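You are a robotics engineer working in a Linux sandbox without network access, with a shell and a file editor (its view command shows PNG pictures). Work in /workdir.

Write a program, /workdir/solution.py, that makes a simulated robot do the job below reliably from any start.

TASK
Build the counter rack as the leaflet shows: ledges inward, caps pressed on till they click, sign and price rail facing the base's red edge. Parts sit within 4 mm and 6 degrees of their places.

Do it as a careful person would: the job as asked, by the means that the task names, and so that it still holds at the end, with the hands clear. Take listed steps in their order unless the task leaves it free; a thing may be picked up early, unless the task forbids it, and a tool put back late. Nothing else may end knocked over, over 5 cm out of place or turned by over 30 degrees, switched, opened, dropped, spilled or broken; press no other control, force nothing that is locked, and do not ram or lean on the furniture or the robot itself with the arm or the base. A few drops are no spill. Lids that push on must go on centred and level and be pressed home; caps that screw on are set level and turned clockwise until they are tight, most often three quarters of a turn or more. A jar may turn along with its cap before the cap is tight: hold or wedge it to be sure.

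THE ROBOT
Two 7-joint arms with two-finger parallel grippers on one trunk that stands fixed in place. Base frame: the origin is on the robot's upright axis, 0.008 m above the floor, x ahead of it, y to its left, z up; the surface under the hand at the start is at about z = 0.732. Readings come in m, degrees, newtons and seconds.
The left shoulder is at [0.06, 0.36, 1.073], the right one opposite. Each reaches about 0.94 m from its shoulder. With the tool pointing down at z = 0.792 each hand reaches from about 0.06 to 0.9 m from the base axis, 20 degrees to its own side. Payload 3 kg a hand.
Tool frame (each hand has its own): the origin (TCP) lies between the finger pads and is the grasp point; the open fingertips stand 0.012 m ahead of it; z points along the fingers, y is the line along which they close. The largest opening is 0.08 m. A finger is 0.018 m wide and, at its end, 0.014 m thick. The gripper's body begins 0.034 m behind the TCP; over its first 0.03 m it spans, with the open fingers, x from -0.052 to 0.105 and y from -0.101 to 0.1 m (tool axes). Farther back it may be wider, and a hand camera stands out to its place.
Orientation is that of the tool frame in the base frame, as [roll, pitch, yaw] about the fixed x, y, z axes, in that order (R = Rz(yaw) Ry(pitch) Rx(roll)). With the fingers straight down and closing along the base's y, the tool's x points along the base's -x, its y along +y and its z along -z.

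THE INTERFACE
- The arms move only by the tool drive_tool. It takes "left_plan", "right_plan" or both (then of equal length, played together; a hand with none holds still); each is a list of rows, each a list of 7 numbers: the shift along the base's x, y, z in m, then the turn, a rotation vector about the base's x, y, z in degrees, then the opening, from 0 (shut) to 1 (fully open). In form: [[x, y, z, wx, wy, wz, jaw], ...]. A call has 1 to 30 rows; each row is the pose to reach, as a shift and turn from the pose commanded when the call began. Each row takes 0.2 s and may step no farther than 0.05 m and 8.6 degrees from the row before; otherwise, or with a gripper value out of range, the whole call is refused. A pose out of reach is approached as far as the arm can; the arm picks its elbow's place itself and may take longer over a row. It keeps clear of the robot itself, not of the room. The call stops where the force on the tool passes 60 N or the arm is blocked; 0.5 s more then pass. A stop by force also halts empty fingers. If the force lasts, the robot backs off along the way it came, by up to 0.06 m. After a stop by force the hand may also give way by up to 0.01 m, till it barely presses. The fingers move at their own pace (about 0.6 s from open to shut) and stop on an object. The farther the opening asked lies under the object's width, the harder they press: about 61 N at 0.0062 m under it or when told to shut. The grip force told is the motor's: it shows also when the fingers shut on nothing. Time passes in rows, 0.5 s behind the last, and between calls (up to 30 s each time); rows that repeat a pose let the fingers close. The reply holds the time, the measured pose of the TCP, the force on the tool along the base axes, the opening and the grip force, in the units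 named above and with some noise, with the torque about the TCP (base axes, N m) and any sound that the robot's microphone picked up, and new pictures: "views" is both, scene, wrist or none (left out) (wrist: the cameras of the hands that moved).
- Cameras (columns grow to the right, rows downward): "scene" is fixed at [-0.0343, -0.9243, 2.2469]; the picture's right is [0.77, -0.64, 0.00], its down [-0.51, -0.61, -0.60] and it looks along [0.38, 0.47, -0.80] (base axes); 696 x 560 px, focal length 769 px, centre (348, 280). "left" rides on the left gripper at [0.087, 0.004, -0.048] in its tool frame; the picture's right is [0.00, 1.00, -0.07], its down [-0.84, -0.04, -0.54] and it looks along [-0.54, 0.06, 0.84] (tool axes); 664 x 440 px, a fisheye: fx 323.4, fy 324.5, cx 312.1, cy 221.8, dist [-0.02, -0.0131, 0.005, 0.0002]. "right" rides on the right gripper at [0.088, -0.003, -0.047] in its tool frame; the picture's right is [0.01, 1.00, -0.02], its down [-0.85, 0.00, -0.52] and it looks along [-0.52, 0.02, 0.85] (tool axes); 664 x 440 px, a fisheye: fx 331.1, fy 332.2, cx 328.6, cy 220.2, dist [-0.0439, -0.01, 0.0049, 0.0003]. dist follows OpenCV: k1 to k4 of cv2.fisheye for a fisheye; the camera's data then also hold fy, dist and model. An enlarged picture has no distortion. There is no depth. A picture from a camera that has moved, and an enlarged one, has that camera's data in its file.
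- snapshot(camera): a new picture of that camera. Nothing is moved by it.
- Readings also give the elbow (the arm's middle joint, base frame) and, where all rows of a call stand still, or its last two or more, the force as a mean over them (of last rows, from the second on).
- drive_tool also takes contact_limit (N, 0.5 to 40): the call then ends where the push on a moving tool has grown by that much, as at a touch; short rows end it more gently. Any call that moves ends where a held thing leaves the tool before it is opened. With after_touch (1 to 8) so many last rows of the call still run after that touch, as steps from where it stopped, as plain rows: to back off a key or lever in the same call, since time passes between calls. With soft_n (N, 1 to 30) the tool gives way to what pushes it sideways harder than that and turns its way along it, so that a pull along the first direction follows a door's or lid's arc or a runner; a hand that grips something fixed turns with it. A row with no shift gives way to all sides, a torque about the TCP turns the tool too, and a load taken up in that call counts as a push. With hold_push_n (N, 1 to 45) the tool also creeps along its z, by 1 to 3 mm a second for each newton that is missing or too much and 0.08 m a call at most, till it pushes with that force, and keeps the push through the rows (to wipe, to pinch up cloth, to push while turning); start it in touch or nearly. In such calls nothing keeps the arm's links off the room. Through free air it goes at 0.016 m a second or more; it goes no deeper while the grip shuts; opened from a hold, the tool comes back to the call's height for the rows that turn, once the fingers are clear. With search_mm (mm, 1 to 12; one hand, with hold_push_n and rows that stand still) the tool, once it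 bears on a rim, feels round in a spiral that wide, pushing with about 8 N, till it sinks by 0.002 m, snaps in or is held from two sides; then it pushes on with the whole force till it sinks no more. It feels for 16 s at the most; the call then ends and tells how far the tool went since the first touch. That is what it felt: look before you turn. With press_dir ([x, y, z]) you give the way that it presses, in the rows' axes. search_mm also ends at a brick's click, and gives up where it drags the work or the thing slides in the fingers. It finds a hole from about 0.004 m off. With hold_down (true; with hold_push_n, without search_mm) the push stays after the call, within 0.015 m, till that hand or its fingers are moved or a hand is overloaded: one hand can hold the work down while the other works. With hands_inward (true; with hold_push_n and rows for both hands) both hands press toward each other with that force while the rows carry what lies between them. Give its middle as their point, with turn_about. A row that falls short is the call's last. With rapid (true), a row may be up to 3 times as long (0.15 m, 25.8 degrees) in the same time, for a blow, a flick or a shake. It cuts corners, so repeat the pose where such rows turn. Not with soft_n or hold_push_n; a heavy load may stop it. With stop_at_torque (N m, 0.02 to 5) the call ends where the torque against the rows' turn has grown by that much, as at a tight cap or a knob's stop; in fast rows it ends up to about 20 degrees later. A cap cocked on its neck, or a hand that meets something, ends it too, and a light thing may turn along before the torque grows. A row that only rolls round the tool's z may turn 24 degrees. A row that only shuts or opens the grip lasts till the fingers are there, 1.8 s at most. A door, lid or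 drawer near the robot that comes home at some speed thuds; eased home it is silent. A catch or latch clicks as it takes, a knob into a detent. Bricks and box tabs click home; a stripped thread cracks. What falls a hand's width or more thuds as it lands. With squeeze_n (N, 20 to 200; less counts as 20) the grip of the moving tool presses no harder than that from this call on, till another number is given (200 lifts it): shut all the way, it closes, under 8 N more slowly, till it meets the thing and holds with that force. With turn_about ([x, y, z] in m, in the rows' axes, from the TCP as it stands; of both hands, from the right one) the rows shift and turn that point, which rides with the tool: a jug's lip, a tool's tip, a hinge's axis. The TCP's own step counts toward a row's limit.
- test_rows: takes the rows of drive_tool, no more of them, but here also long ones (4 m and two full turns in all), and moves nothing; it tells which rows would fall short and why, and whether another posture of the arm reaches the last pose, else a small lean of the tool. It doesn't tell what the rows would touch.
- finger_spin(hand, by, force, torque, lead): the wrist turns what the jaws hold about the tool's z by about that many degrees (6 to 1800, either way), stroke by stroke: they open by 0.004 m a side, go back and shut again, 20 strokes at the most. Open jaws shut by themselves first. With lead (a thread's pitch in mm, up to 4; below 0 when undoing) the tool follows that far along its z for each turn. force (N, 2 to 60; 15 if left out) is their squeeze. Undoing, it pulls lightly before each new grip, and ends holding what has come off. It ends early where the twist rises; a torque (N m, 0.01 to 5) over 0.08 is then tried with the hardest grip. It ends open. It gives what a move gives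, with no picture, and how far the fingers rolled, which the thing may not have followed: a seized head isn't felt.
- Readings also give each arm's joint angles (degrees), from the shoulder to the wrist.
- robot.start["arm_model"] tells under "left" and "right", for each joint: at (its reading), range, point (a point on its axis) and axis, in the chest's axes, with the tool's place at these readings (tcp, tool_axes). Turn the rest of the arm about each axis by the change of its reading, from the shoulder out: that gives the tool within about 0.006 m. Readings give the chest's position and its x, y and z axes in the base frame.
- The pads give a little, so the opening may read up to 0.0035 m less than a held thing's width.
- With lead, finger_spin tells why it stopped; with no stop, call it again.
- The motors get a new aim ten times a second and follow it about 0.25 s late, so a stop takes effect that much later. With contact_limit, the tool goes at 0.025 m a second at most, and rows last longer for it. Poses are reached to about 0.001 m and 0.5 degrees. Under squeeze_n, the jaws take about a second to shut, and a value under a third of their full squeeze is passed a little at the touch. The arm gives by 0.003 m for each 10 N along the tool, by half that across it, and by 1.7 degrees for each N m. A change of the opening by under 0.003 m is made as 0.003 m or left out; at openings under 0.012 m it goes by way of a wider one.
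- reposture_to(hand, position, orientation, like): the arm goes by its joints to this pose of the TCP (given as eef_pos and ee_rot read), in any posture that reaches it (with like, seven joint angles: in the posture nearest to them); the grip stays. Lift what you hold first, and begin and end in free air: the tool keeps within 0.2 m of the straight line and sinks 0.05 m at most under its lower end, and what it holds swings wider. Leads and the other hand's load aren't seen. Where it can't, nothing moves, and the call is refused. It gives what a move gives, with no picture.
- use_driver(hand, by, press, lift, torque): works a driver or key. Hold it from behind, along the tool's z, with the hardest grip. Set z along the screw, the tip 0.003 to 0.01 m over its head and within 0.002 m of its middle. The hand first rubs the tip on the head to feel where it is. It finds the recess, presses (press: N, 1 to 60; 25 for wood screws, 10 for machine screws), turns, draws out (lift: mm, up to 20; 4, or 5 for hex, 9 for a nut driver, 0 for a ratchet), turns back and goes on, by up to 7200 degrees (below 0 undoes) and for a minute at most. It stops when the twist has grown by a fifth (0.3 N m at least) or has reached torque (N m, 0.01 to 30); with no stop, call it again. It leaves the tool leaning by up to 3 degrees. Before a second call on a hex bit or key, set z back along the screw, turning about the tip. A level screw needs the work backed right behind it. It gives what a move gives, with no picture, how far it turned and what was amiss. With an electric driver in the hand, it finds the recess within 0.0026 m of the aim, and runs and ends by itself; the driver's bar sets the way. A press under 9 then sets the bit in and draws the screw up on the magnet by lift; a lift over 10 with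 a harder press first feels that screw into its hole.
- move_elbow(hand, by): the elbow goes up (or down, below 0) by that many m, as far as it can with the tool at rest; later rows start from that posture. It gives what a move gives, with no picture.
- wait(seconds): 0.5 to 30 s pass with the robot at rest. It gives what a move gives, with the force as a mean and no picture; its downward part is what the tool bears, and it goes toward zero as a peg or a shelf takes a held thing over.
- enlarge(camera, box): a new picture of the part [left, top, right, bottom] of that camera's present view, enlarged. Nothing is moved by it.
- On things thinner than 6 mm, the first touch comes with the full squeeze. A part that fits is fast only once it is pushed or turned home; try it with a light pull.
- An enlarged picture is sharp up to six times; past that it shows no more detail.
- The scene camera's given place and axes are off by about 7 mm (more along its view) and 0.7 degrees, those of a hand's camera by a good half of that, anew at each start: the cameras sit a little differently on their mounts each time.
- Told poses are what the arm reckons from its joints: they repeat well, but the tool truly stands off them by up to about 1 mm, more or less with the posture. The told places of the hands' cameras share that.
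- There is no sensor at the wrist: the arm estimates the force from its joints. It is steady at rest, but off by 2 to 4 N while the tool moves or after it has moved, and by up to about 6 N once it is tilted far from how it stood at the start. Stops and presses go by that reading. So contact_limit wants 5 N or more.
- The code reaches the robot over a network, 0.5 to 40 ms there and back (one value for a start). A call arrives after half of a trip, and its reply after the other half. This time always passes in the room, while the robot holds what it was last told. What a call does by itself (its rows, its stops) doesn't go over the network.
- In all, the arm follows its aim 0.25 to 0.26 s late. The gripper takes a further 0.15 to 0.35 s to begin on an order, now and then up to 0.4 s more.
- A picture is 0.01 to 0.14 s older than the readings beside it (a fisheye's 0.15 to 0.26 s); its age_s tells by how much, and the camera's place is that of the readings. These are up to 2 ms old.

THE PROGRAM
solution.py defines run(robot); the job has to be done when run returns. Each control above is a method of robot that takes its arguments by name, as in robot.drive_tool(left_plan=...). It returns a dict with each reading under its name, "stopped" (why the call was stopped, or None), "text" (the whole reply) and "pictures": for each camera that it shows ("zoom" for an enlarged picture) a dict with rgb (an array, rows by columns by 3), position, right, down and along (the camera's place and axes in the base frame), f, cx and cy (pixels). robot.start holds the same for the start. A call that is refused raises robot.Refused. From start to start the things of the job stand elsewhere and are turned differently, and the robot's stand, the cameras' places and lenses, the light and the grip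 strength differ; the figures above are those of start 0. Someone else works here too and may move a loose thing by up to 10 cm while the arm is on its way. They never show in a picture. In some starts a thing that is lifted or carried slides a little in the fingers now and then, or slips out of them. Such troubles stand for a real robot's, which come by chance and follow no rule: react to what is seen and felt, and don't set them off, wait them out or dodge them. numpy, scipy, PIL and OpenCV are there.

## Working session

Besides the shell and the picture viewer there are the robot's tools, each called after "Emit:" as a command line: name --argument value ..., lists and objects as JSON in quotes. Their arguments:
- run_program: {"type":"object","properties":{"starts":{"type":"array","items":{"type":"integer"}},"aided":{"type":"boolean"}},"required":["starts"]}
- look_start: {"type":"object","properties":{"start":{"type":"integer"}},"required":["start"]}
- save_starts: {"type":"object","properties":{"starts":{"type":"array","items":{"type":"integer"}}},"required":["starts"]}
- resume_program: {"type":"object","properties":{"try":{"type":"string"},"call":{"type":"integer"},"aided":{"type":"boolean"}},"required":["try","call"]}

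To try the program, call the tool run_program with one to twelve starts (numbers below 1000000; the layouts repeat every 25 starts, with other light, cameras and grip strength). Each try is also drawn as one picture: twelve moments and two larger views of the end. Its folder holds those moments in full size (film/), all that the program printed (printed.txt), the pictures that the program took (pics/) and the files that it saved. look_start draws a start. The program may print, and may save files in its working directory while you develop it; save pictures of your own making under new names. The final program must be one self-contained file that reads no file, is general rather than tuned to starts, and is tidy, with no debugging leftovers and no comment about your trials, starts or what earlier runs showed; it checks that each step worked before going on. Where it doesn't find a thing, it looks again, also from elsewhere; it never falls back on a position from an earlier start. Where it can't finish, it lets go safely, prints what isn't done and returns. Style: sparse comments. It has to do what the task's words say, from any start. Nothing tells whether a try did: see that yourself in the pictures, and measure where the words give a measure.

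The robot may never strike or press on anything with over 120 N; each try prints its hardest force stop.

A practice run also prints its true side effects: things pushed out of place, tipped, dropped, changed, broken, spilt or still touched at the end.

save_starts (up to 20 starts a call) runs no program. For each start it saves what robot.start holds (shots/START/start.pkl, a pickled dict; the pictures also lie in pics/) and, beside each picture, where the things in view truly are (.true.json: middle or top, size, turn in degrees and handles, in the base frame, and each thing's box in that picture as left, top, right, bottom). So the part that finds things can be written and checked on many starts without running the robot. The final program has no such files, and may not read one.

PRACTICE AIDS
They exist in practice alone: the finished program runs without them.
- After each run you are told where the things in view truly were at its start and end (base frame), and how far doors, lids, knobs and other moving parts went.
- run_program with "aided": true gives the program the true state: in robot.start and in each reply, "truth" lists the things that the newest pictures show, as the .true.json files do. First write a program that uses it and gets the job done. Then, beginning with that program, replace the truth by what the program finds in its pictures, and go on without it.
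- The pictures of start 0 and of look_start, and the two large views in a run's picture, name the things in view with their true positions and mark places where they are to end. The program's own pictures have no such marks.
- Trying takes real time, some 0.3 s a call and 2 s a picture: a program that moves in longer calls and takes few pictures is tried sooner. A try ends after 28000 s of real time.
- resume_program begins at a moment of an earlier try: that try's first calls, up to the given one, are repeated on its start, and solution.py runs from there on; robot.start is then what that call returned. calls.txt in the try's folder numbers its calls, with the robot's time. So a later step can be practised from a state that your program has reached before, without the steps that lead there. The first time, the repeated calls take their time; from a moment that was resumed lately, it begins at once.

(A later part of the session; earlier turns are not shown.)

```bash
cd /workdir && cat src/a_core.py src/b_fit.py
```

```text
"""Builds the counter rack: posts, two tiers of beams and boards, caps, price rail and sign."""
import functools
import itertools
import re
from collections import namedtuple

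import cv2
import numpy as np
from scipy import ndimage
from scipy.optimize import linear_sum_assignment
from scipy.spatial import ConvexHull
from scipy.spatial.transform import Rotation

MM = 1e-3
HANDS = ("left", "right")
EX, EY, EZ = np.eye(3)


class Trouble(Exception):
    """A step did not work."""


# ---------------------------------------------------------------- poses

def pose(rot=None, at=(0, 0, 0)):
    T = np.eye(4)
    if rot is not None:
        T[:3, :3] = rot
    T[:3, 3] = at
    return T


def shift(x=0.0, y=0.0, z=0.0):
    return pose(at=(x, y, z))


def turn(axis, degrees):
    return pose(Rotation.from_rotvec(np.asarray(axis) * np.radians(degrees)).as_matrix())


def twist(v):
    """Pose from a shift (m) and a rotation vector (rad)."""
    return pose(cv2.Rodrigues(np.array(v[3:6], float))[0], v[:3])


def inv(T):
    return pose(T[:3, :3].T, -T[:3, :3].T @ T[:3, 3])


def apply(T, points):
    return np.asarray(points) @ T[:3, :3].T + T[:3, 3]


def rotvec(R):
    return Rotation.from_matrix(R).as_rotvec()


def apart(A, B):
    """Distance (m) and angle (degrees) between two poses."""
    cos = (np.trace(A[:3, :3].T @ B[:3, :3]) - 1) / 2
    return np.linalg.norm(A[:3, 3] - B[:3, 3]), np.degrees(np.arccos(np.clip(cos, -1, 1)))


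def yaw_of(T):
    return np.degrees(np.arctan2(T[1, 0], T[0, 0]))


def tilt_of(T):
    return np.degrees(np.arccos(np.clip(T[2, 2], -1, 1)))


def upright(x, y, z, yaw):
    return shift(x, y, z) @ turn(EZ, yaw)


def raised(T, by):
    return shift(z=by) @ T


def wrap(angle, period=360):
    return (angle + period / 2) % period - period / 2


def first(items):
    return items[0]


def unit(v):
    return v / np.maximum(np.linalg.norm(v, axis=-1, keepdims=True), 1e-12)


# ---------------------------------------------------------------- cameras

def sample(image, uv):
    """Bilinear lookup of any array of pixel positions."""
    flat = np.asarray(uv, np.float32).reshape(-1, 2)
    n = len(flat)
    flat = np.concatenate([flat, np.zeros((1024 - n % 1024, 2), np.float32)]).reshape(-1, 1024, 2)
    out = cv2.remap(image, flat, None, cv2.INTER_LINEAR, borderMode=cv2.BORDER_REPLICATE)
    return out.reshape((-1,) + image.shape[2:])[:n].reshape(uv.shape[:-1] + image.shape[2:])


class View:
    """A picture with its camera, and the state of the hand that carried the camera."""

    def __init__(self, picture, hand=None, tool=None, width=0.08, screws=np.zeros((7, 6))):
        self.rgb = np.ascontiguousarray(picture["rgb"])
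        axes = np.stack([picture[k] for k in ("right", "down", "along")], axis=1)
        u, _, vt = np.linalg.svd(axes)
        self.told = pose(u @ vt, picture["position"])
        self.f = np.array([picture["f"], picture.get("fy", picture["f"])])
        self.c = np.array([picture["cx"], picture["cy"]]) - 0.25
        self.dist = picture["dist"] if picture.get("model") == "fisheye" else None
        self.size = np.array(self.rgb.shape[1::-1])
        self.hand, self.tool, self.width, self.screws = hand, tool, width, screws
        self.cache, self.blockers = {}, []
        self.correct(np.eye(4))

    def correct(self, mount, offsets=np.zeros(7)):
        self.pose = twist(offsets @ self.screws) @ self.told @ mount
        self.eye = self.pose[:3, 3]

    def project(self, points):
        p = (np.asarray(points) - self.eye) @ self.pose[:3, :3]
        if self.dist is None:
            return p[..., :2] / np.maximum(p[..., 2:], 1e-4) * self.f + self.c
        r = np.maximum(np.linalg.norm(p[..., :2], axis=-1, keepdims=True), 1e-9)
        return p[..., :2] / r * self._bend(np.arctan2(r, p[..., 2:])) * self.f + self.c

    def _bend(self, angle):
        return angle * np.polyval([*self.dist[::-1], 1], np.minimum(angle, 1.5) ** 2)

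    def rays(self, uv):
        q = (np.asarray(uv, float) - self.c) / self.f
        if self.dist is not None:
            r = np.maximum(np.linalg.norm(q, axis=-1, keepdims=True), 1e-9)
            angles = np.linspace(0, 1.4, 1400)
            q = q / r * np.tan(np.interp(r, self._bend(angles), angles))
        return unit(np.concatenate([q, np.ones_like(q[..., :1])], axis=-1)) @ self.pose[:3, :3].T

    def on_level(self, uv, z):
        d = self.rays(uv)
        return self.eye + d * (z - self.eye[2]) / np.minimum(d[..., 2:], -1e-3)

    def inside(self, uv, margin=3):
        ok = np.all((uv > margin) & (uv < self.size - 1 - margin), axis=-1)
        if self.dist is not None:
            ok &= np.linalg.norm((uv - self.c) / self.f, axis=-1) < 0.95
        return ok


class Chart:
    """A level grid, x along its rows and y along its columns, to lay pictures out on."""

    def __init__(self, low, high, step):
        self.low, self.step = np.array(low[:2], float), step
        self.shape = tuple(np.ceil((np.array(high[:2]) - self.low) / step).astype(int))
        self.xy = self.place(np.stack(np.indices(self.shape)[::-1], axis=-1))

    def place(self, uv):
        return self.low + np.asarray(uv)[..., ::-1] * self.step

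    def pixel(self, xy):
        return ((np.asarray(xy)[..., :2] - self.low) / self.step)[..., ::-1]

    def draw(self, view, z, image=None):
        """The picture as if all it shows lay at height z, and where it is valid."""
        lens = np.array([[view.f[0], 0, view.c[0]], [0, view.f[1], view.c[1]], [0, 0, 1]])
        H = lens @ view.pose[:3, :3].T @ np.column_stack([self.step * EY, self.step * EX, (*self.low, z) - view.eye])

        def warp(image, H):
            return cv2.warpPerspective(image, H, self.shape[::-1], flags=cv2.INTER_LINEAR | cv2.WARP_INVERSE_MAP)

        valid = warp(clear_part(view), np.diag([0.25, 0.25, 1]) @ H) == 255
        valid &= np.arange(self.shape[0])[:, None] * H[2, 1] + H[2, 2] > -np.arange(self.shape[1]) * H[2, 0]
        return warp(view.rgb if image is None else image, H), valid


def behind_hand(view, points):
    """Which points the camera's own gripper hides."""
    if view.tool is None:
        return np.zeros(points.shape[:-1], bool)
    to_tool = inv(view.tool)
    eye = apply(to_tool, view.eye)
    d = (apply(to_tool, points) - eye).astype(np.float32)
    d[np.abs(d) < 1e-7] = 1e-7
    w = view.width / 2
    boxes = [((-0.03, -0.105, -0.1), (0.023, 0.105, -0.033))]
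    for side in (-1, 1):
        boxes.append(((-0.0105, side * (w - 0.0015), -0.012), (0.0105, side * (w + 0.017), 0.0135)))
        boxes.append(((-0.013, side * (w + 0.004), -0.04), (0.013, side * (w + 0.03), -0.004)))
    hidden = np.zeros(points.shape[:-1], bool)
    for a, b in boxes:
        ta, tb = np.float32(a - eye) / d, np.float32(b - eye) / d
        enter, leave = np.minimum(ta, tb).max(-1), np.maximum(ta, tb).min(-1)
        hidden |= (enter < leave) & (enter < 1) & (leave > 0)
    return hidden


def clear_part(view):
    """Where the gripper leaves the picture free, at a quarter of its size."""
    if "clear" not in view.cache:
        uv = 4 * np.stack(np.indices(view.size[::-1] // 4)[::-1], axis=-1)
        clear = view.inside(uv, 0) & ~behind_hand(view, view.eye + view.rays(uv))
        view.cache["clear"] = clear.astype(np.uint8) * 255
    return view.cache["clear"]


def log_colour(rgb):
    """Redness, blueness and brightness, each as a logarithm."""
    r, g, b = np.moveaxis(np.log(np.asarray(rgb, np.float32) + 12), -1, 0)
    return np.stack([r - g, b - g, (r + g + b) / 3], axis=-1)


def wood_colour(colours):
    warm = colours[(colours[..., 0] - colours[..., 1] > 0.28) & (colours[..., 0] > 0.02)]
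    return np.median(warm if len(warm) > 100 else colours.reshape(-1, 3), axis=0)


# ---------------------------------------------------------------- shapes

def box(x, y, z, bevel=0.0):
    """Corners of a box; a single number is a half size about zero."""
    spans = np.array([(-k, k) if np.isscalar(k) else k for k in (x, y, z)], float)
    signs = np.array(list(itertools.product((-1, 1), repeat=3)))
    corners = spans.mean(1) + signs * np.abs(spans[:, 1] - spans[:, 0]) / 2
    if not bevel:
        return corners
    return np.concatenate([corners - signs * bevel * (1 - axis) for axis in np.eye(3)])


def prism(outline, span, axis):
    """Corners of an outline drawn out along an axis."""
    return np.concatenate([np.insert(np.array(outline, float), axis, k, axis=1) for k in span])


def skin(corners):
    """Points spread over a convex piece's surface."""
    spacing = np.clip(np.median(np.ptp(corners, axis=0)) / 12, 3.5 * MM, 10 * MM)
    points = []
    for triangle in corners[ConvexHull(corners).simplices]:
        n = int(min(np.linalg.norm(np.ptp(triangle, axis=0)) / spacing * 2, 150)) + 1
        i, j = np.triu_indices(n + 1)
        points.append(np.stack([i, j - i, n - j], axis=1) @ triangle / n)
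    points = np.concatenate(points)
    middle, size = corners.mean(0), np.ptp(corners, axis=0)
    points = points[np.argsort(-(((points - middle) / size) ** 4).sum(1))]
    return points[np.unique(np.floor((points - middle) / spacing), axis=0, return_index=True)[1]]


class Kind:
    """Convex pieces, given in mm. The first piece has the tint and is the one searched for."""

    def __init__(self, name, pieces, tint=None, turns=(0,), print_at=None):
        self.name, self.pieces, self.tint, self.print_at = name, [piece * MM for piece in pieces], tint, print_at
        self.symmetries = [turn(EZ, angle) for angle in turns]
        self.corners = np.concatenate(self.pieces)
        ends, sides, widths, planes, masses, offset = [], [], [], [], [], 0
        for piece in self.pieces:
            hull = ConvexHull(piece)
            planes.append(np.unique(hull.equations.round(7) + 0.0, axis=0))
            masses.append(hull.volume)
            for a, neighbours in enumerate(hull.neighbors):
                for k, b in enumerate(neighbours):
                    normals = hull.equations[[a, b], :3]
                    if a < b and normals[0] @ normals[1] < 0.999:
                        pair = np.delete(hull.simplices[a], k)
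                        rest = piece - piece[pair[0]]
                        away = np.linalg.norm(np.cross(rest, unit(rest[pair[1]])), axis=1)
                        widths.append([away[np.abs(rest @ n) < 1e-6].max() for n in normals])
                        ends.append(offset + pair)
                        sides.append(normals)
            offset += len(piece)
        self.planes = np.concatenate(planes).astype(np.float32)
        self.starts = np.cumsum([0] + [len(p) for p in planes[:-1]])
        self.low, self.high = self.corners.min(0), self.corners.max(0)
        self.centre = np.average([piece.mean(0) for piece in self.pieces], 0, masses)
        self.radius = np.linalg.norm(self.corners - self.centre, axis=1).max()
        self.skin = np.concatenate([skin(piece) for piece in self.pieces])
        middles, (a, b) = self.corners[np.array(ends)].mean(1), np.swapaxes(sides, 0, 1) * 0.1 * MM
        rooted = self.gaps(middles + a + b) < 0
        real = rooted | (np.minimum(self.gaps(middles + a - b), self.gaps(middles - a + b)) > 0)
        self.ends, self.sides, self.widths, self.rooted = (np.array(k)[real] for k in (ends, sides, widths, rooted))

    def gaps(self, points):
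        """At least how far each point is outside the shape."""
        heights = self.planes[:, :3] @ np.float32(points).T + self.planes[:, 3:]
        return np.min([part.max(0) for part in np.split(heights, self.starts[1:])], axis=0)

    def resting_poses(self):
        """The ways it can lie on a level top, its first piece centred on the origin and drawn out along x."""
        planes = np.unique(ConvexHull(self.corners).equations.round(6) + 0.0, axis=0)
        normals, depths = planes[:, :3], -planes[:, :3] @ self.centre - planes[:, 3]
        length = np.eye(3)[np.argmax(np.ptp(self.pieces[0], axis=0))]
        poses = []
        for k in np.argsort(normals[:, 2]):
            y = unit(np.cross(-normals[k], length if abs(normals[k] @ length) < 0.7 else np.roll(length, 1)))
            T = pose(np.array([np.cross(y, -normals[k]), y, -normals[k]]))
            tipped = normals[k] + 0.14 * np.vstack([T[:2, :3], -T[:2, :3]])
            if not poses or np.all(np.argmax(tipped @ normals.T / depths, axis=1) == k):
                main = apply(T, self.pieces[0])
                poses.append(shift(*-(main.min(0) + main.max(0))[:2] / 2, -apply(T, self.corners)[:, 2].min()) @ T)
        return poses

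    def hides(self, eye, points, grow=0.0):
        """Which of the points the shape hides from the eye."""
        d = (points - eye).astype(np.float32)
        result = np.zeros(len(d), bool)
        d[d == 0] = 1e-9
        a, b = (self.low - abs(grow) - eye) / d, (self.high + abs(grow) - eye) / d
        near = np.minimum(a, b).max(1) < np.maximum(a, b).min(1)
        if near.any():
            slope = d[near] @ self.planes[:, :3].T
            slope[slope == 0] = 1e-12
            t = np.float32(grow - self.planes[:, :3] @ eye - self.planes[:, 3]) / slope
            enter = np.maximum.reduceat(np.where(slope < 0, t, 0), self.starts, axis=1)
            leave = np.minimum.reduceat(np.where(slope > 0, t, np.inf), self.starts, axis=1)
            result[near] = (enter < np.minimum(leave, 1)).any(1)
        return result


def base_pieces():
    wall = np.array([(half, side * half, z) for side in (-1, 1)
                     for half, z in ((13.3, 12), (13.3, 42), (11.2, 42), (9.25, 39.5), (9.25, 12))])
    return [box((-96, -86.5), 140, (0, 14.3), 1.2), box(95, 140, (0, 12), 1.5),
            *(apply(upright(70 * i, 115 * j, 0, yaw), wall) for i, j in CORNERS for yaw in QUARTERS)]


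def post_pieces():
    pockets = []
    for z in TIERS:
        pockets.append(box((8, 19), 5.3, (z - 3, z)))
        for side in (-1, 1):
            outline = ((5.3, 0), (5.3, 14.5), (4.7, 14.5), (2.8, 11), (2.8, 0))
            pockets.append(prism([(side * y, z + up) for y, up in outline], (8, 19), 0))
    shaft = np.concatenate([box(9, 9, (0, 172.5)), box(7.7, 7.7, (1, 173.8))])
    return [shaft, *pockets, *(apply(turn(EZ, 90), piece) for piece in pockets)]


def beam_pieces(half):
    return [box(half, 2.5, (0, 24), 0.75), box(half - 16, (1.5, 13.5), (0, 2.8))]


def channel_pieces(half):
    return [box(half, 5.8, (13, 16)), box(half, (2.8, 5.8), (0, 13)), box(half, (-5.8, -2.8), (0, 13))]


def hand_pieces(camera):
    """The gripper without its fingers, in the tool's frame, with its camera on a rod."""
    cube = apply(pose(camera[:3, :3], camera[:3, 3] / MM), box(12, 13, (-27, -1)))
    rod = np.concatenate([box(2.2, 6, 2.2) + end for end in ((28, 0, -95), cube.mean(0))])
    ring = [47 * turn(EZ, angle)[:2, 0] for angle in range(15, 360, 30)]
    return [np.concatenate([box(20, 101, (-35, -34)), box(29, 101, (-106, -95))]), box((-52, -20), 30, (-85, -45.5)),
            cube, rod, prism(ring, (-300, -106), 2), box((0, 62), (-62, 0), (-150, -112), 8)]


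def limb(length, radius=68):
    """A rounded link of an arm, along z from the origin."""
    rings = ((0.3, -radius), (0.75, -0.7 * radius), (1, 0), (1, length), (0.75, length + 0.7 * radius), (0.3, length + radius))
    return np.array([(*k * radius * turn(EZ, angle)[:2, 0], z) for k, z in rings for angle in range(0, 360, 45)])


CORNERS = ((-1, -1), (1, -1), (1, 1), (-1, 1))
QUARTERS = (0, 90, 180, 270)
TIERS = (48, 138)
BASE = Kind("base", base_pieces(), "red")
POST = Kind("post", post_pieces(), "pale")
LONG = Kind("long beam", beam_pieces(105), "blue")
SHORT = Kind("short beam", beam_pieces(60), "orange")
BOARD = Kind("board", [prism([(i * x, j * y) for i, j in CORNERS for x, y in ((108.5, 54.5), (99.5, 63.5))], (0, 5), 2),
                       box(6, 40, (1, 35), 1)], "brown", (0, 180))
CAP = Kind("cap", [np.concatenate([box(11.6, 11.6, (0, 14.3)), box(9.9, 9.9, (1, 16))])], "black", QUARTERS)
RAIL = Kind("price rail", [box(80, (-5.8, -0.8), (16, 26)), *channel_pieces(80), box(78, (-6, -5.5), (2, 24))],
            "green", print_at=13)
SIGN = Kind("sign", [box(85, 2, (16, 66)), *channel_pieces(70)], "yellow", print_at=41)
LEAFLET = Kind("leaflet", [box((0, 6), 210, (0, 400))])
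POST_STAND = Kind("post stand", [box(52, 52, (0, 12))])
POST_CUP = Kind("post stand", [box(14, 14, (-1, 22))])
SIGN_STAND = Kind("sign stand", [box(106, 26, (-18, -10)), box(89, 2.5, (-10, 13))])
WRIST, FOREARM = Kind("wrist", [limb(45)]), Kind("forearm", [limb(300)])
FINGER = Kind("finger", [prism([(0, 12), (14, 12), (15, -2), (0, -2)], (-9, 9), 0),
                         prism([(0, -2), (15, -2), (25, -20), (25, -36), (0, -36)], (-10.5, 10.5), 0)])


class Thing:
    def __init__(self, kind, at, scale=1.0):
        self.kind, self.pose, self.scale = kind, at, scale
        self.lost = False

    def world(self, points):
        return apply(self.pose, np.asarray(points) * self.scale)

    def local(self, points):
        return apply(inv(self.pose), points) / self.scale

    def hides(self, eye, points, grow=0.0):
        return self.kind.hides(self.local(eye), self.local(points), grow)

    def moved(self, at):
        return Thing(self.kind, at, self.scale)

    def turned(self, axis, degrees):
        """The thing turned about one of its own axes through the middle of its first piece."""
        middle = pose(at=self.kind.pieces[0].mean(0) * self.scale)
        return self.moved(self.pose @ middle @ turn(axis, degrees) @ inv(middle))

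    def frame(self, x=0.0, y=0.0, z=0.0, yaw=0.0):
        """A pose on the thing, given in the mm of its kind."""
        return self.pose @ upright(*np.array([x, y, z]) * MM * self.scale, yaw)

    @property
    def centre(self):
        return self.world(self.kind.centre)

    @property
    def radius(self):
        return self.kind.radius * np.max(self.scale)

    @property
    def corners(self):
        return self.world(self.kind.corners)


# ---------------------------------------------------------------- fitting shapes to pictures

def in_sight(view, points, others=(), grow=0.3 * MM):
    seen = view.inside(view.project(points), 6)
    seen[seen] = ~behind_hand(view, points[seen])
    rays = unit(points - view.eye)
    for other in [*others, *view.blockers]:
        toward = other.centre - view.eye
        close = seen & ((rays @ toward) ** 2 > toward @ toward - (other.radius + 2 * grow) ** 2)
        if close.any():
            seen[close] = ~other.hides(view.eye, points[close], grow)
    return seen


class Marks:
    """Points on those edges of a thing that a view should show."""

    def __init__(self, view, thing, others=(), spacing=7, narrowest=0):
        self.view, kind = view, thing.kind
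        eye = thing.local(view.eye)
        a, b = kind.corners[kind.ends.T]
        facing = np.einsum("nkj,nj->nk", kind.sides, unit(eye - (a + b) / 2))
        reach = np.maximum(np.minimum(*(np.linalg.norm(k - eye, axis=1) for k in (a, b))), 0.05)
        pixels = np.linalg.norm(np.cross(b - a, unit(eye - (a + b) / 2)), axis=1) / reach * view.f[0]
        crease = (kind.widths * facing).min(1) / reach * view.f[0] > narrowest
        count = np.where(crease | (facing.prod(1) < 0), np.round(pixels / spacing), 0).astype(int)
        edge = np.repeat(np.arange(len(a)), count)
        part = (np.arange(len(edge)) - np.repeat(np.cumsum(count) - count, count) + 0.5) / count[edge]
        local = a[edge] + (b - a)[edge] * part[:, None]
        points = thing.world(local)
        keep = in_sight(view, points, [other for other in others if other is not thing])
        keep[keep] = ~thing.hides(view.eye, points[keep], -0.05 * MM)
        self.edge, self.part, self.local, points = edge[keep], part[keep], local[keep], points[keep]
        self.uv = view.project(points)
        self.along = unit(view.project(thing.world(self.local + unit(b - a)[self.edge] * 1e-4)) - self.uv)
        self.across = self.along[:, ::-1] * (1, -1)
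        self.depth = np.linalg.norm(points - view.eye, axis=1)
        self.step = ((facing.min(1) < 0) & ~kind.rooted)[self.edge]

    def search(self, reach):
        """Finds up to three likely places of each edge in the picture, with their worth."""
        steps = np.arange(-2 * reach - 2, 2 * reach + 3) / 2
        line = self.uv[:, None] + self.across[:, None] * steps[:, None]
        colours = sum(sample(toned(self.view), line + k * self.along[:, None]) / 400 for k in (-2.1, -0.7, 0.7, 2.1))
        slope = np.linalg.norm(colours[:, 2:] - colours[:, :-2], axis=2)
        before, here, after = slope[:, :-2], slope[:, 1:-1], slope[:, 2:]
        worth = np.where((here > before) & (here >= after), np.maximum(here - 1.5, 0) / (here + 8), 0)
        worth[~self.step] *= 0.5
        fine = (after - before) / np.maximum(2 * (2 * here - before - after), 1e-6)
        offsets = (np.arange(here.shape[1]) + np.clip(fine, -1, 1)) / 2 - reach
        best = np.argsort(-worth * (1 - 0.3 * np.abs(offsets) / reach), axis=1)[:, :3]
        self.worth, self.offsets = (np.take_along_axis(k, best, axis=1) for k in (worth, offsets))
        return self

    def shifts(self, points):
        return ((self.view.project(points) - self.uv) * self.across).sum(1)


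def toned(view):
    """The picture with even grain in darks and lights, in hundredths."""
    if "toned" not in view.cache:
        view.cache["toned"] = np.uint16(cv2.GaussianBlur(2200 * np.sqrt(view.rgb.astype(np.float32) + 10), (0, 0), 0.7))
    return view.cache["toned"]


def settle(marks, shifts, x, spread, widths):
    """Robust Gauss-Newton steps toward the found edges; widths are in pixels, from coarse to fine."""
    worth, offsets = (np.concatenate([getattr(m, k) for m in marks]) for k in ("worth", "offsets"))
    start, base = x.copy(), shifts(x)
    slopes = np.stack([(shifts(x + 1e-5 * d) - base) / 1e-5 for d in np.eye(len(x))], axis=1)
    for width in widths:
        miss = offsets - (base + slopes @ (x - start))[:, None]
        pull = worth ** 2 * np.exp(-0.5 * (miss / width[:, None]) ** 2)
        weight = pull / (pull.sum(1, keepdims=True) + 0.004) * worth / (2.5 * width[:, None]) ** 2
        stiffness = slopes.T @ (slopes * weight.sum(1, keepdims=True)) + np.diag(spread ** -2.0)
        x = x + np.linalg.solve(stiffness, slopes.T @ (weight * miss).sum(1) - x / spread ** 2)
    return x


def fit(views, things, arrange, spread, others=(), slack=4 * MM):
    """Tunes the numbers that `arrange` turns into the things' poses, until their edges match the views."""
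    spread = np.array(spread, float)
    x = np.zeros(len(spread))
    scene = list(dict.fromkeys([*things, *others]))
    for stage in [slack * 0.5 ** k for k in range(6) if slack * 0.5 ** k > 1.2 * MM] + [0.8 * MM, 0.4 * MM]:
        arrange(x)
        pairs = [(t, Marks(v, t, scene, narrowest=4 * (stage < MM))) for v in views for t in things]
        pairs = [(t, m) for t, m in pairs if len(m.uv)]
        if not pairs:
            break
        sizes = [np.maximum(stage * m.view.f[0] / m.depth, 1.6) for _, m in pairs]
        marks = [m.search(int(min(np.median(size) + 2, 60))) for (_, m), size in zip(pairs, sizes)]

        def shifts(x):
            arrange(x)
            return np.concatenate([m.shifts(t.world(m.local)) for t, m in pairs])

        x = settle(marks, shifts, x, spread, [np.concatenate(sizes) * k for k in np.geomspace(0.7, 0.25, 8)])
    arrange(x)


def edges_found(views, things, others=(), within=0.5 * MM):
    """How much of the things' edges the views bear out, and how much they should."""
    total = count = 0
    for view, thing in itertools.product(views, things):
        m = Marks(view, thing, others)
        if m.step.any():
            size = np.maximum(within * view.f[0] / m.depth, 1.0)
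            m.search(int(np.median(size) + 2))
            found = (np.minimum(m.worth / 0.25, 1) * np.exp(-0.5 * (m.offsets / size[:, None]) ** 4)).max(1)
            weight = m.step / np.bincount(m.edge)[m.edge] ** 0.6
            total, count = total + found @ weight, count + weight.sum()
    return total, count


def support(views, things, others=()):
    """How well the views bear out the things' edges (0 to 1)."""
    total, count = edges_found(views, things, others)
    return total / (count + 0.5)


LEVEL = (10, 10, 0, 0, 0, 10)


def fit_together(views, things, freedom, others, slack, about):
    """Fits things as one body and returns its motion; freedom is the likely mm and degrees on the axes of `about`."""
    spread = np.array(freedom) * ([MM] * 3 + [np.radians(1)] * 3)
    free = np.flatnonzero(spread)
    poses = [thing.pose for thing in things]

    def arrange(x):
        motion = about @ twist(x @ np.eye(6)[free]) @ inv(about)
        for thing, T in zip(things, poses):
            thing.pose = motion @ T

    fit(views, things, arrange, spread[free], others, slack)
    return things[0].pose @ inv(poses[0])


def fit_pose(views, thing, freedom=LEVEL, others=(), slack=4 * MM, about=None):
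    fit_together(views, [thing], freedom, others, slack, pose(at=thing.centre) if about is None else about)
```

```bash
cd /workdir && cat src/c_find.py src/c_fine.py
```

```text
# ---------------------------------------------------------------- finding things

def ramp(value, none, full):
    return np.clip((value - none) / (full - none), 0, 1)


def tint_map(view, tint):
    """How well each pixel has the tint, from 0 to 255."""
    if tint not in view.cache:
        colour = log_colour(cv2.GaussianBlur(view.rgb, (0, 0), 0.7))
        red, blue, light = np.moveaxis(colour, -1, 0)
        wood = wood_colour(colour[::6, ::6])
        neutral = ramp(np.abs(red), 0.35, 0.2) * ramp(np.abs(blue), 0.45, 0.28)
        view.cache[tint] = np.uint8(255 * {
            "red": lambda: ramp(red, 0.55, 0.8) * ramp(blue / (np.abs(red) + 0.01), -0.75, -0.5),
            "orange": lambda: ramp(red - wood[0], 0.12, 0.3) * ramp(blue, -0.5, -0.8),
            "yellow": lambda: ramp(blue - max(wood[1], -1.2), -0.2, -0.55) * ramp(red, 0.7, 0.5),
            "green": lambda: ramp(red, -0.15, -0.5) * ramp(blue, 0.1, -0.1),
            "blue": lambda: ramp(blue - red, 0.2, 0.55) * ramp(blue, 0.05, 0.2),
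            "black": lambda: neutral * ramp(light - wood[2], -0.25, -0.55),
            "pale": lambda: neutral * ramp(light - wood[2], -0.4, -0.05),
            "brown": lambda: ramp(red - blue, 0.2, 0.35) * ramp(red - blue, 1.9, 1.6),
        }[tint]())
        if tint in ("green", "yellow"):
            view.cache[tint] = cv2.dilate(view.cache[tint], np.ones((int(view.f[0] / 200) * 2 + 1,) * 2))
    return view.cache[tint]


def tint_field(chart, views, z, tint):
    """The share of the views that show the tint at each place of a level."""
    laid = [chart.draw(view, z, tint_map(view, tint)) for view in views]
    return sum(image * valid / 255 for image, valid in laid) / np.maximum(sum(valid * 1.0 for _, valid in laid), 1)


def edge_field(chart, views, z):
    """Edges that the views agree on at a level, as complex numbers with twice their normal's angle."""
    total, count = 0, 0
    for view in views:
        sigma = 0.4 * chart.step * view.f[0] / max(view.eye[2] - z, 0.1)
        image, valid = chart.draw(view, z, cv2.GaussianBlur(toned(view) / np.float32(100), (0, 0), sigma))
        dx, dy = cv2.Sobel(image, -1, 0, 1), cv2.Sobel(image, -1, 1, 0)
        edges = ((dx + 1j * dy) ** 2).sum(-1)
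        valid = ndimage.binary_erosion(valid)
        total, count = total + valid * edges / (np.abs(edges) + 90 ** 2), count + valid * 1.0
    return ndimage.gaussian_filter(total / np.maximum(count, min(len(views), 2)), 0.6)


def rectangles(chart, views, z, size, tint, count):
    """The likeliest places of a level rectangle with this tint: score and pose."""
    member, edges = tint_field(chart, views, z, tint), edge_field(chart, views, z)
    if min(size) > 0.04:
        member = member * ramp(ndimage.uniform_filter(np.abs(edges), 5), 0.2, 0.0)
    half = np.array(size) / 2
    spread = [np.linspace(-k, k, int(np.clip(k / (4 * MM), 1, 7)) * 2 + 1)[1::2] for k in half]
    core = np.array(list(itertools.product(spread[0], spread[1][::3])))
    sides = [[(k, side * half[1]) for k in spread[0]] for side in (-1, 1)]
    sides += [[(side * half[0], k) for k in spread[1]] for side in (-1, 1)]
    weights = np.repeat(np.sqrt(half) * (-1, 1), 2) / (2 * np.sqrt(half).sum())
    cells = np.argwhere(ndimage.maximum_filter(member, 3 + int(min(half) / chart.step)) > 0.35)
    cells = cells[(cells % (1 + (min(size) > 0.04)) == 0).all(1)]
    score, best = np.zeros(len(cells)), np.zeros(len(cells))

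    def read(field, points, angle):
        offsets = np.round(np.array(points) @ turn(EZ, angle)[:2, :2].T / chart.step).astype(int)
        return field.take((cells @ (chart.shape[1], 1))[:, None] + offsets @ (chart.shape[1], 1), mode="clip").mean(1)

    for angle in np.arange(0, 180, np.degrees(1.5 * chart.step / max(half))):
        outline = sum(w * read(edges, side, angle) for w, side in zip(weights, sides))
        value = (0.1 + (outline * np.exp(-2j * np.radians(angle))).real) * read(member, core, angle) ** 2
        best[value > score], score = angle, np.maximum(score, value)
    found = []
    while len(found) < count and score.max(initial=0) > 0.03:
        k = np.argmax(score)
        T = upright(*chart.place(cells[k, ::-1]), 0, best[k])
        found.append((score[k], T))
        score[np.all(np.abs((cells - cells[k]) * chart.step @ T[:2, :2]) < half + 6 * MM, axis=1)] = 0
    return found


def faces_right(views, thing, others=()):
    """Above 0 if the views show print on the thing's front and none on its back."""
    if thing.kind.print_at is None:
        return 1.0
    line = thing.world(np.linspace((-60, -2, thing.kind.print_at), (60, -2, thing.kind.print_at), 80) * MM)
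    votes = 0.0
    for view in views:
        seen = in_sight(view, line, [other for other in others if other is not thing])
        front = unit(line[40] - view.eye) @ thing.pose[:3, 1]
        if seen.sum() > 40 and abs(front) > 0.25:
            shade = np.log(sample(view.rgb, view.project(line[seen]))[:, 1] + 12.0)
            votes += front * (1 if np.median(np.abs(shade[2:] - shade[:-2])) > 0.05 else -1)
    return votes


def best_views(views, thing, others=(), count=5):
    """The views that show most of the thing."""
    points = thing.world(thing.kind.skin[::len(thing.kind.skin) // 40])
    others = [other for other in others if other is not thing]
    worth = [in_sight(v, points, others).mean() ** 2 * v.f[0] / np.linalg.norm(v.eye - thing.centre) for v in views]
    return [views[k] for k in np.argsort(worth)[::-1][:count] if worth[k] > 0]


def overlap(a, b):
    if np.linalg.norm(a.centre - b.centre) > a.radius + b.radius:
        return False
    return (b.kind.gaps(b.local(a.world(a.kind.skin))) < 1.5 * MM).mean() > 0.25


def best_fit(views, guesses, freedom=LEVEL, others=(), slack=4 * MM, about=None):
    """Fits each guess; returns the support of the one with most evidence for it, and that one."""
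    for guess in guesses:
        fit_pose(views, guess, freedom, others, slack, about)
    total, count = np.transpose([edges_found(views, [guess], others) for guess in guesses])
    k = np.argmax(total - 0.55 * count)
    return total[k] / (count[k] + 0.5), guesses[k]


def locate(chart, views, kind, scale, level, count=1, others=(), lying=False, least=0.55):
    """Up to `count` things of a kind that stand on a level, or that lie on it in any way."""
    places = []
    for rest in kind.resting_poses()[:None if lying else 1]:
        main = apply(rest, kind.pieces[0]) * scale
        size, rest = np.ptp(main, axis=0)[:2], pose(rest[:3, :3], rest[:3, 3] * scale + level * EZ)
        yaws = QUARTERS[::1 if np.ptp(size) < MM else 2]
        yaws = yaws[:len(yaws) // len(kind.symmetries)] if abs(rest[2, 2]) > 0.99 else yaws
        places += [(score, T, [turn(EZ, yaw) @ rest for yaw in yaws])
                   for score, T in rectangles(chart, views, level + main[:, 2].max(), size, kind.tint, count + 20)]
    found, tries = [], 0
    for _, T, rests in sorted(places, key=lambda k: -k[0]):
        known = [*others, *found]
        guesses = [Thing(kind, T @ rest, scale) for rest in rests]
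        if any(overlap(guesses[0], other) for other in known):
            continue
        near = best_views(views, guesses[0], known)
        guesses = [guess for guess in guesses if faces_right(views, guess, known) >= 0] or guesses
        jogged = [guess.moved(T @ shift(x * MM, y * MM) @ inv(T) @ guess.pose) for guess in guesses
                  for x, y in ((7, 0), (-7, 0), (0, 4), (0, -4))]
        worth, thing = best_fit(near, guesses, others=known)
        if worth < 0.75:
            worth, thing = best_fit(near, [thing, *jogged], others=known)
        thing.score = worth
        if worth > least and not any(overlap(thing, other) for other in known):
            found.append(thing)
        else: print('rejected',kind.name,round(worth,2),T[:2,3])
        tries += 1
        if len(found) == count or tries > count + 5:
            break
    return found


def size_up(views, base, level):
    """Fits the base's place and the scale that all parts share."""
    for slack in (10 * MM, 2 * MM):
        T, scale = upright(*base.pose[:2, 3], level, yaw_of(base.pose)), base.scale

        def arrange(x):
            base.pose, base.scale = T @ twist([x[0], x[1], 0, 0, 0, x[2]]), scale + x[3]

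        fit(best_views(views, base, count=8), [base], arrange, (0.01, 0.01, 0.1, 0.05), slack=slack)


def find_leaflet(views, base):
    """The leaflet's board behind the base, from the near edge of its paper."""
    level = base.pose[2, 3]
    chart = Chart((base.corners[:, 0].max() + 0.01, -0.6), (1.15, 0.6), 2 * MM)
    paper = ndimage.binary_closing(tint_field(chart, views, level + 8 * MM, "pale") > 0.55, iterations=2)
    labels, _ = ndimage.label(ndimage.binary_opening(paper, iterations=2))
    patch = chart.xy[labels == 1 + np.argmax(np.bincount(labels.ravel(), minlength=2)[1:])]
    if len(patch) < 1500:
        return []
    outline = cv2.approxPolyDP(cv2.convexHull(np.float32(patch)), 5 * MM, True)[:, 0]
    edge = max(outline - np.roll(outline, -1, 0), key=lambda d: d[1])
    frame = upright(0, 0, level, np.degrees(np.arctan2(-edge[0], edge[1])))
    x, y = (patch @ frame[:2, :2]).T
    y = y[x < x.min() + 0.03]
    foot = frame @ shift(x.min() - 4 * MM, (y.min() + y.max()) / 2)
    return [Thing(LEAFLET, foot @ turn(EY, 20), np.array([1, np.ptp(y) / 0.41, 1]))]


def find_bench(views, level, things):
    """The bench top with its near, left and right sides."""
    chart = Chart((0.36, -0.9), (0.85, 0.9), 3 * MM)
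    edges = edge_field(chart, views, level)
    used = np.concatenate([thing.corners[:, :2] for thing in things])

    def side(yaw):
        normal = turn(EZ, yaw)[:2, 0]
        start = (used @ normal).max() + 3 * MM
        bins = np.clip((chart.xy @ normal - start) / chart.step + 1, 0, 130).astype(int)
        strength = ndimage.mean((edges * np.exp(-2j * np.radians(yaw))).real, bins, np.arange(1, bins.max() - 1))
        strength[np.bincount(bins.ravel())[1:-2] < 120] = 0
        return strength.max(), [*normal, start + chart.step * np.argmax(strength > 0.75 * strength.max())]

    yaw = max(np.arange(168, 192, 0.4), key=lambda yaw: side(yaw)[0])
    return Bench(level, [side(yaw + k)[1] for k in (0, 90, -90)])


# ---------------------------------------------------------------- calibration

def wooden(view, image):
    """Where a laid-out picture has the colour of the bench."""
    wood = wood_colour(log_colour(view.rgb[::6, ::6]))
    colour = log_colour(cv2.GaussianBlur(image, (0, 0), 1.5))
    return np.all(np.abs(colour - wood) < (0.18, 0.18 + 0.3 * abs(wood[1]), 0.8), axis=-1)


def grain(chart, view, z, things):
    """The bench's grain at even contrast, and where it shows."""
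    image, valid = chart.draw(view, z)
    valid = np.uint8(valid & wooden(view, image))
    for thing in things:
        rays = thing.corners - view.eye
        shadow = view.eye + rays * (z - view.eye[2]) / np.minimum(rays[:, 2:], -0.02)
        cv2.fillConvexPoly(valid, cv2.convexHull(np.int32(chart.pixel(shadow))), 0)
    valid = np.float32(cv2.erode(valid, np.ones((11, 11), np.uint8)))

    def blur(a, sigma):
        return cv2.GaussianBlur(a * valid, (0, 0), sigma) / (cv2.GaussianBlur(valid, (0, 0), sigma) + 1e-4)

    grey = np.log(np.float32(image) @ np.float32([0.3, 0.5, 0.2]) + 10)
    fine = blur(grey, 1.0) - blur(grey, 4)
    return np.int8(np.clip(25 * valid * fine / np.sqrt(blur(fine ** 2, 7) + 1e-5), -127, 127).round()), valid > 0


def match_grain(chart, a, b, reach, half=20):
    """Patches of one laid-out picture found in another: both places and a weight matrix."""
    image_a, image_b = np.float32(a[0]), np.float32(b[0])
    both = cv2.blur(np.float32(a[1] & b[1]), (2 * half + 1,) * 2)
    r = half + reach
    found = []
    for v, u in itertools.product(*(range(r, n - r, 3 * half // 2) for n in chart.shape)):
        if both[v, u] < 0.7:
            continue
        patch = image_a[v - half:v + half + 1, u - half:u + half + 1]
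        score = cv2.matchTemplate(image_b[v - r:v + r + 1, u - r:u + r + 1], patch, cv2.TM_CCOEFF_NORMED)
        _, best, _, (i, j) = cv2.minMaxLoc(score)
        if best < 0.65 or not (0 < i < 2 * reach and 0 < j < 2 * reach):
            continue
        s = score[j - 1:j + 2, i - 1:i + 2].astype(float)
        cross = (s[2, 2] + s[0, 0] - s[0, 2] - s[2, 0]) / 4
        curve = -np.array([[s[1, 0] + s[1, 2] - 2 * best, cross], [cross, s[0, 1] + s[2, 1] - 2 * best]])
        values, axes = np.linalg.eigh(curve)
        if values[0] < 0.002:
            continue
        fine = np.linalg.solve(curve, [(s[1, 2] - s[1, 0]) / 2, (s[2, 1] - s[0, 1]) / 2])
        weight = (axes * np.minimum(values / 0.15, 1) ** 0.6).T[:, ::-1]
        found.append((chart.place([(u, v), fine + (u + i - reach, v + j - reach)]), weight))
    return found


class Calibration:
    """Camera mounts, joint offsets and bench height that make the bench's grain agree between views."""

    PRIOR = np.tile([4 * MM] * 3 + [np.radians(0.4)] * 3 + [np.radians(0.035)] * 7, len(HANDS))

    def __init__(self, level):
        self.values = np.append(0 * self.PRIOR, level)

    @property
    def level(self):
        return self.values[-1]

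    def errors(self, hand):
        own = self.values[:-1].reshape(len(HANDS), -1)[HANDS.index(hand)]
        return twist(own[:6]), own[6:]

    def improve(self, views, chart, reach, spread, things=()):
        laid = [grain(chart, view, self.level, things) for view in views]
        found = [(pair, *match) for pair in itertools.combinations(range(len(views)), 2)
                 for match in match_grain(chart, laid[pair[0]], laid[pair[1]], reach)]
        if len(found) < 10 * len(views):
            raise Trouble("the bench shows too little grain to check the cameras by")
        seen_by, places, weights = (np.array(k) for k in zip(*found))
        cameras = np.array([view.pose for view in views])[seen_by]
        rays = np.insert(places, 2, self.level, 2) - cameras[..., :3, 3]
        rays = np.einsum("nkji,nkj->nki", cameras[..., :3, :3], rays)
        known = len(self.values)
        prior = np.concatenate([self.PRIOR, [1], np.tile([0.15 * MM] * 3 + [4e-4] * 3, len(views))])
        x = np.append(self.values, np.zeros(6 * len(views)))
        for width in spread * np.array([20, 10, 6, 3, 2, 1.5, 1, 1, 1]):
            twists = np.zeros((len(views), len(x), 6))
            for k, view in enumerate(views):
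                axes, row = view.pose[:3, :3].T, 13 * HANDS.index(view.hand)
                own = np.block([[axes, 0 * axes], [np.cross(view.eye, axes), axes]])
                twists[k, row:row + 13] = np.vstack([own, view.screws])
                twists[k, known + 6 * k:known + 6 * k + 6] = own
            twists[:, known - 1, 2] = -1
            cameras = np.array([view.pose for view in views])[seen_by]
            d, eyes = np.einsum("nkij,nkj->nki", cameras[..., :3, :3], rays), cameras[..., :3, 3]
            spots = eyes + d * (self.level - eyes[..., 2:]) / d[..., 2:]
            miss = np.einsum("nij,nj->ni", weights, spots[:, 0, :2] - spots[:, 1, :2])
            slopes = np.zeros((len(miss), 2, len(views), 6))
            for k, sign in enumerate((1, -1)):
                along = np.concatenate([weights, -weights @ (d[:, k, :2] / d[:, k, 2:])[..., None]], axis=2)
                slopes[np.arange(len(miss)), :, seen_by[:, k]] = sign * np.dstack(
                    [along, np.cross(spots[:, k, None], along)])
            trust = np.repeat(1 / (width + (miss ** 2).sum(1) / (4 * width)), 2)
            slopes = trust[:, None] * slopes.reshape(len(trust), -1) @ np.concatenate(twists, axis=1).T
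            x -= np.linalg.solve(slopes.T @ slopes + np.diag(prior ** -2),
                                 slopes.T @ (trust * miss.ravel()) + x / prior ** 2)
            self.values = x[:known]
            for view, own in zip(views, x[known:].reshape(-1, 6)):
                mount, offsets = self.errors(view.hand)
                view.correct(mount @ twist(own), offsets)
```

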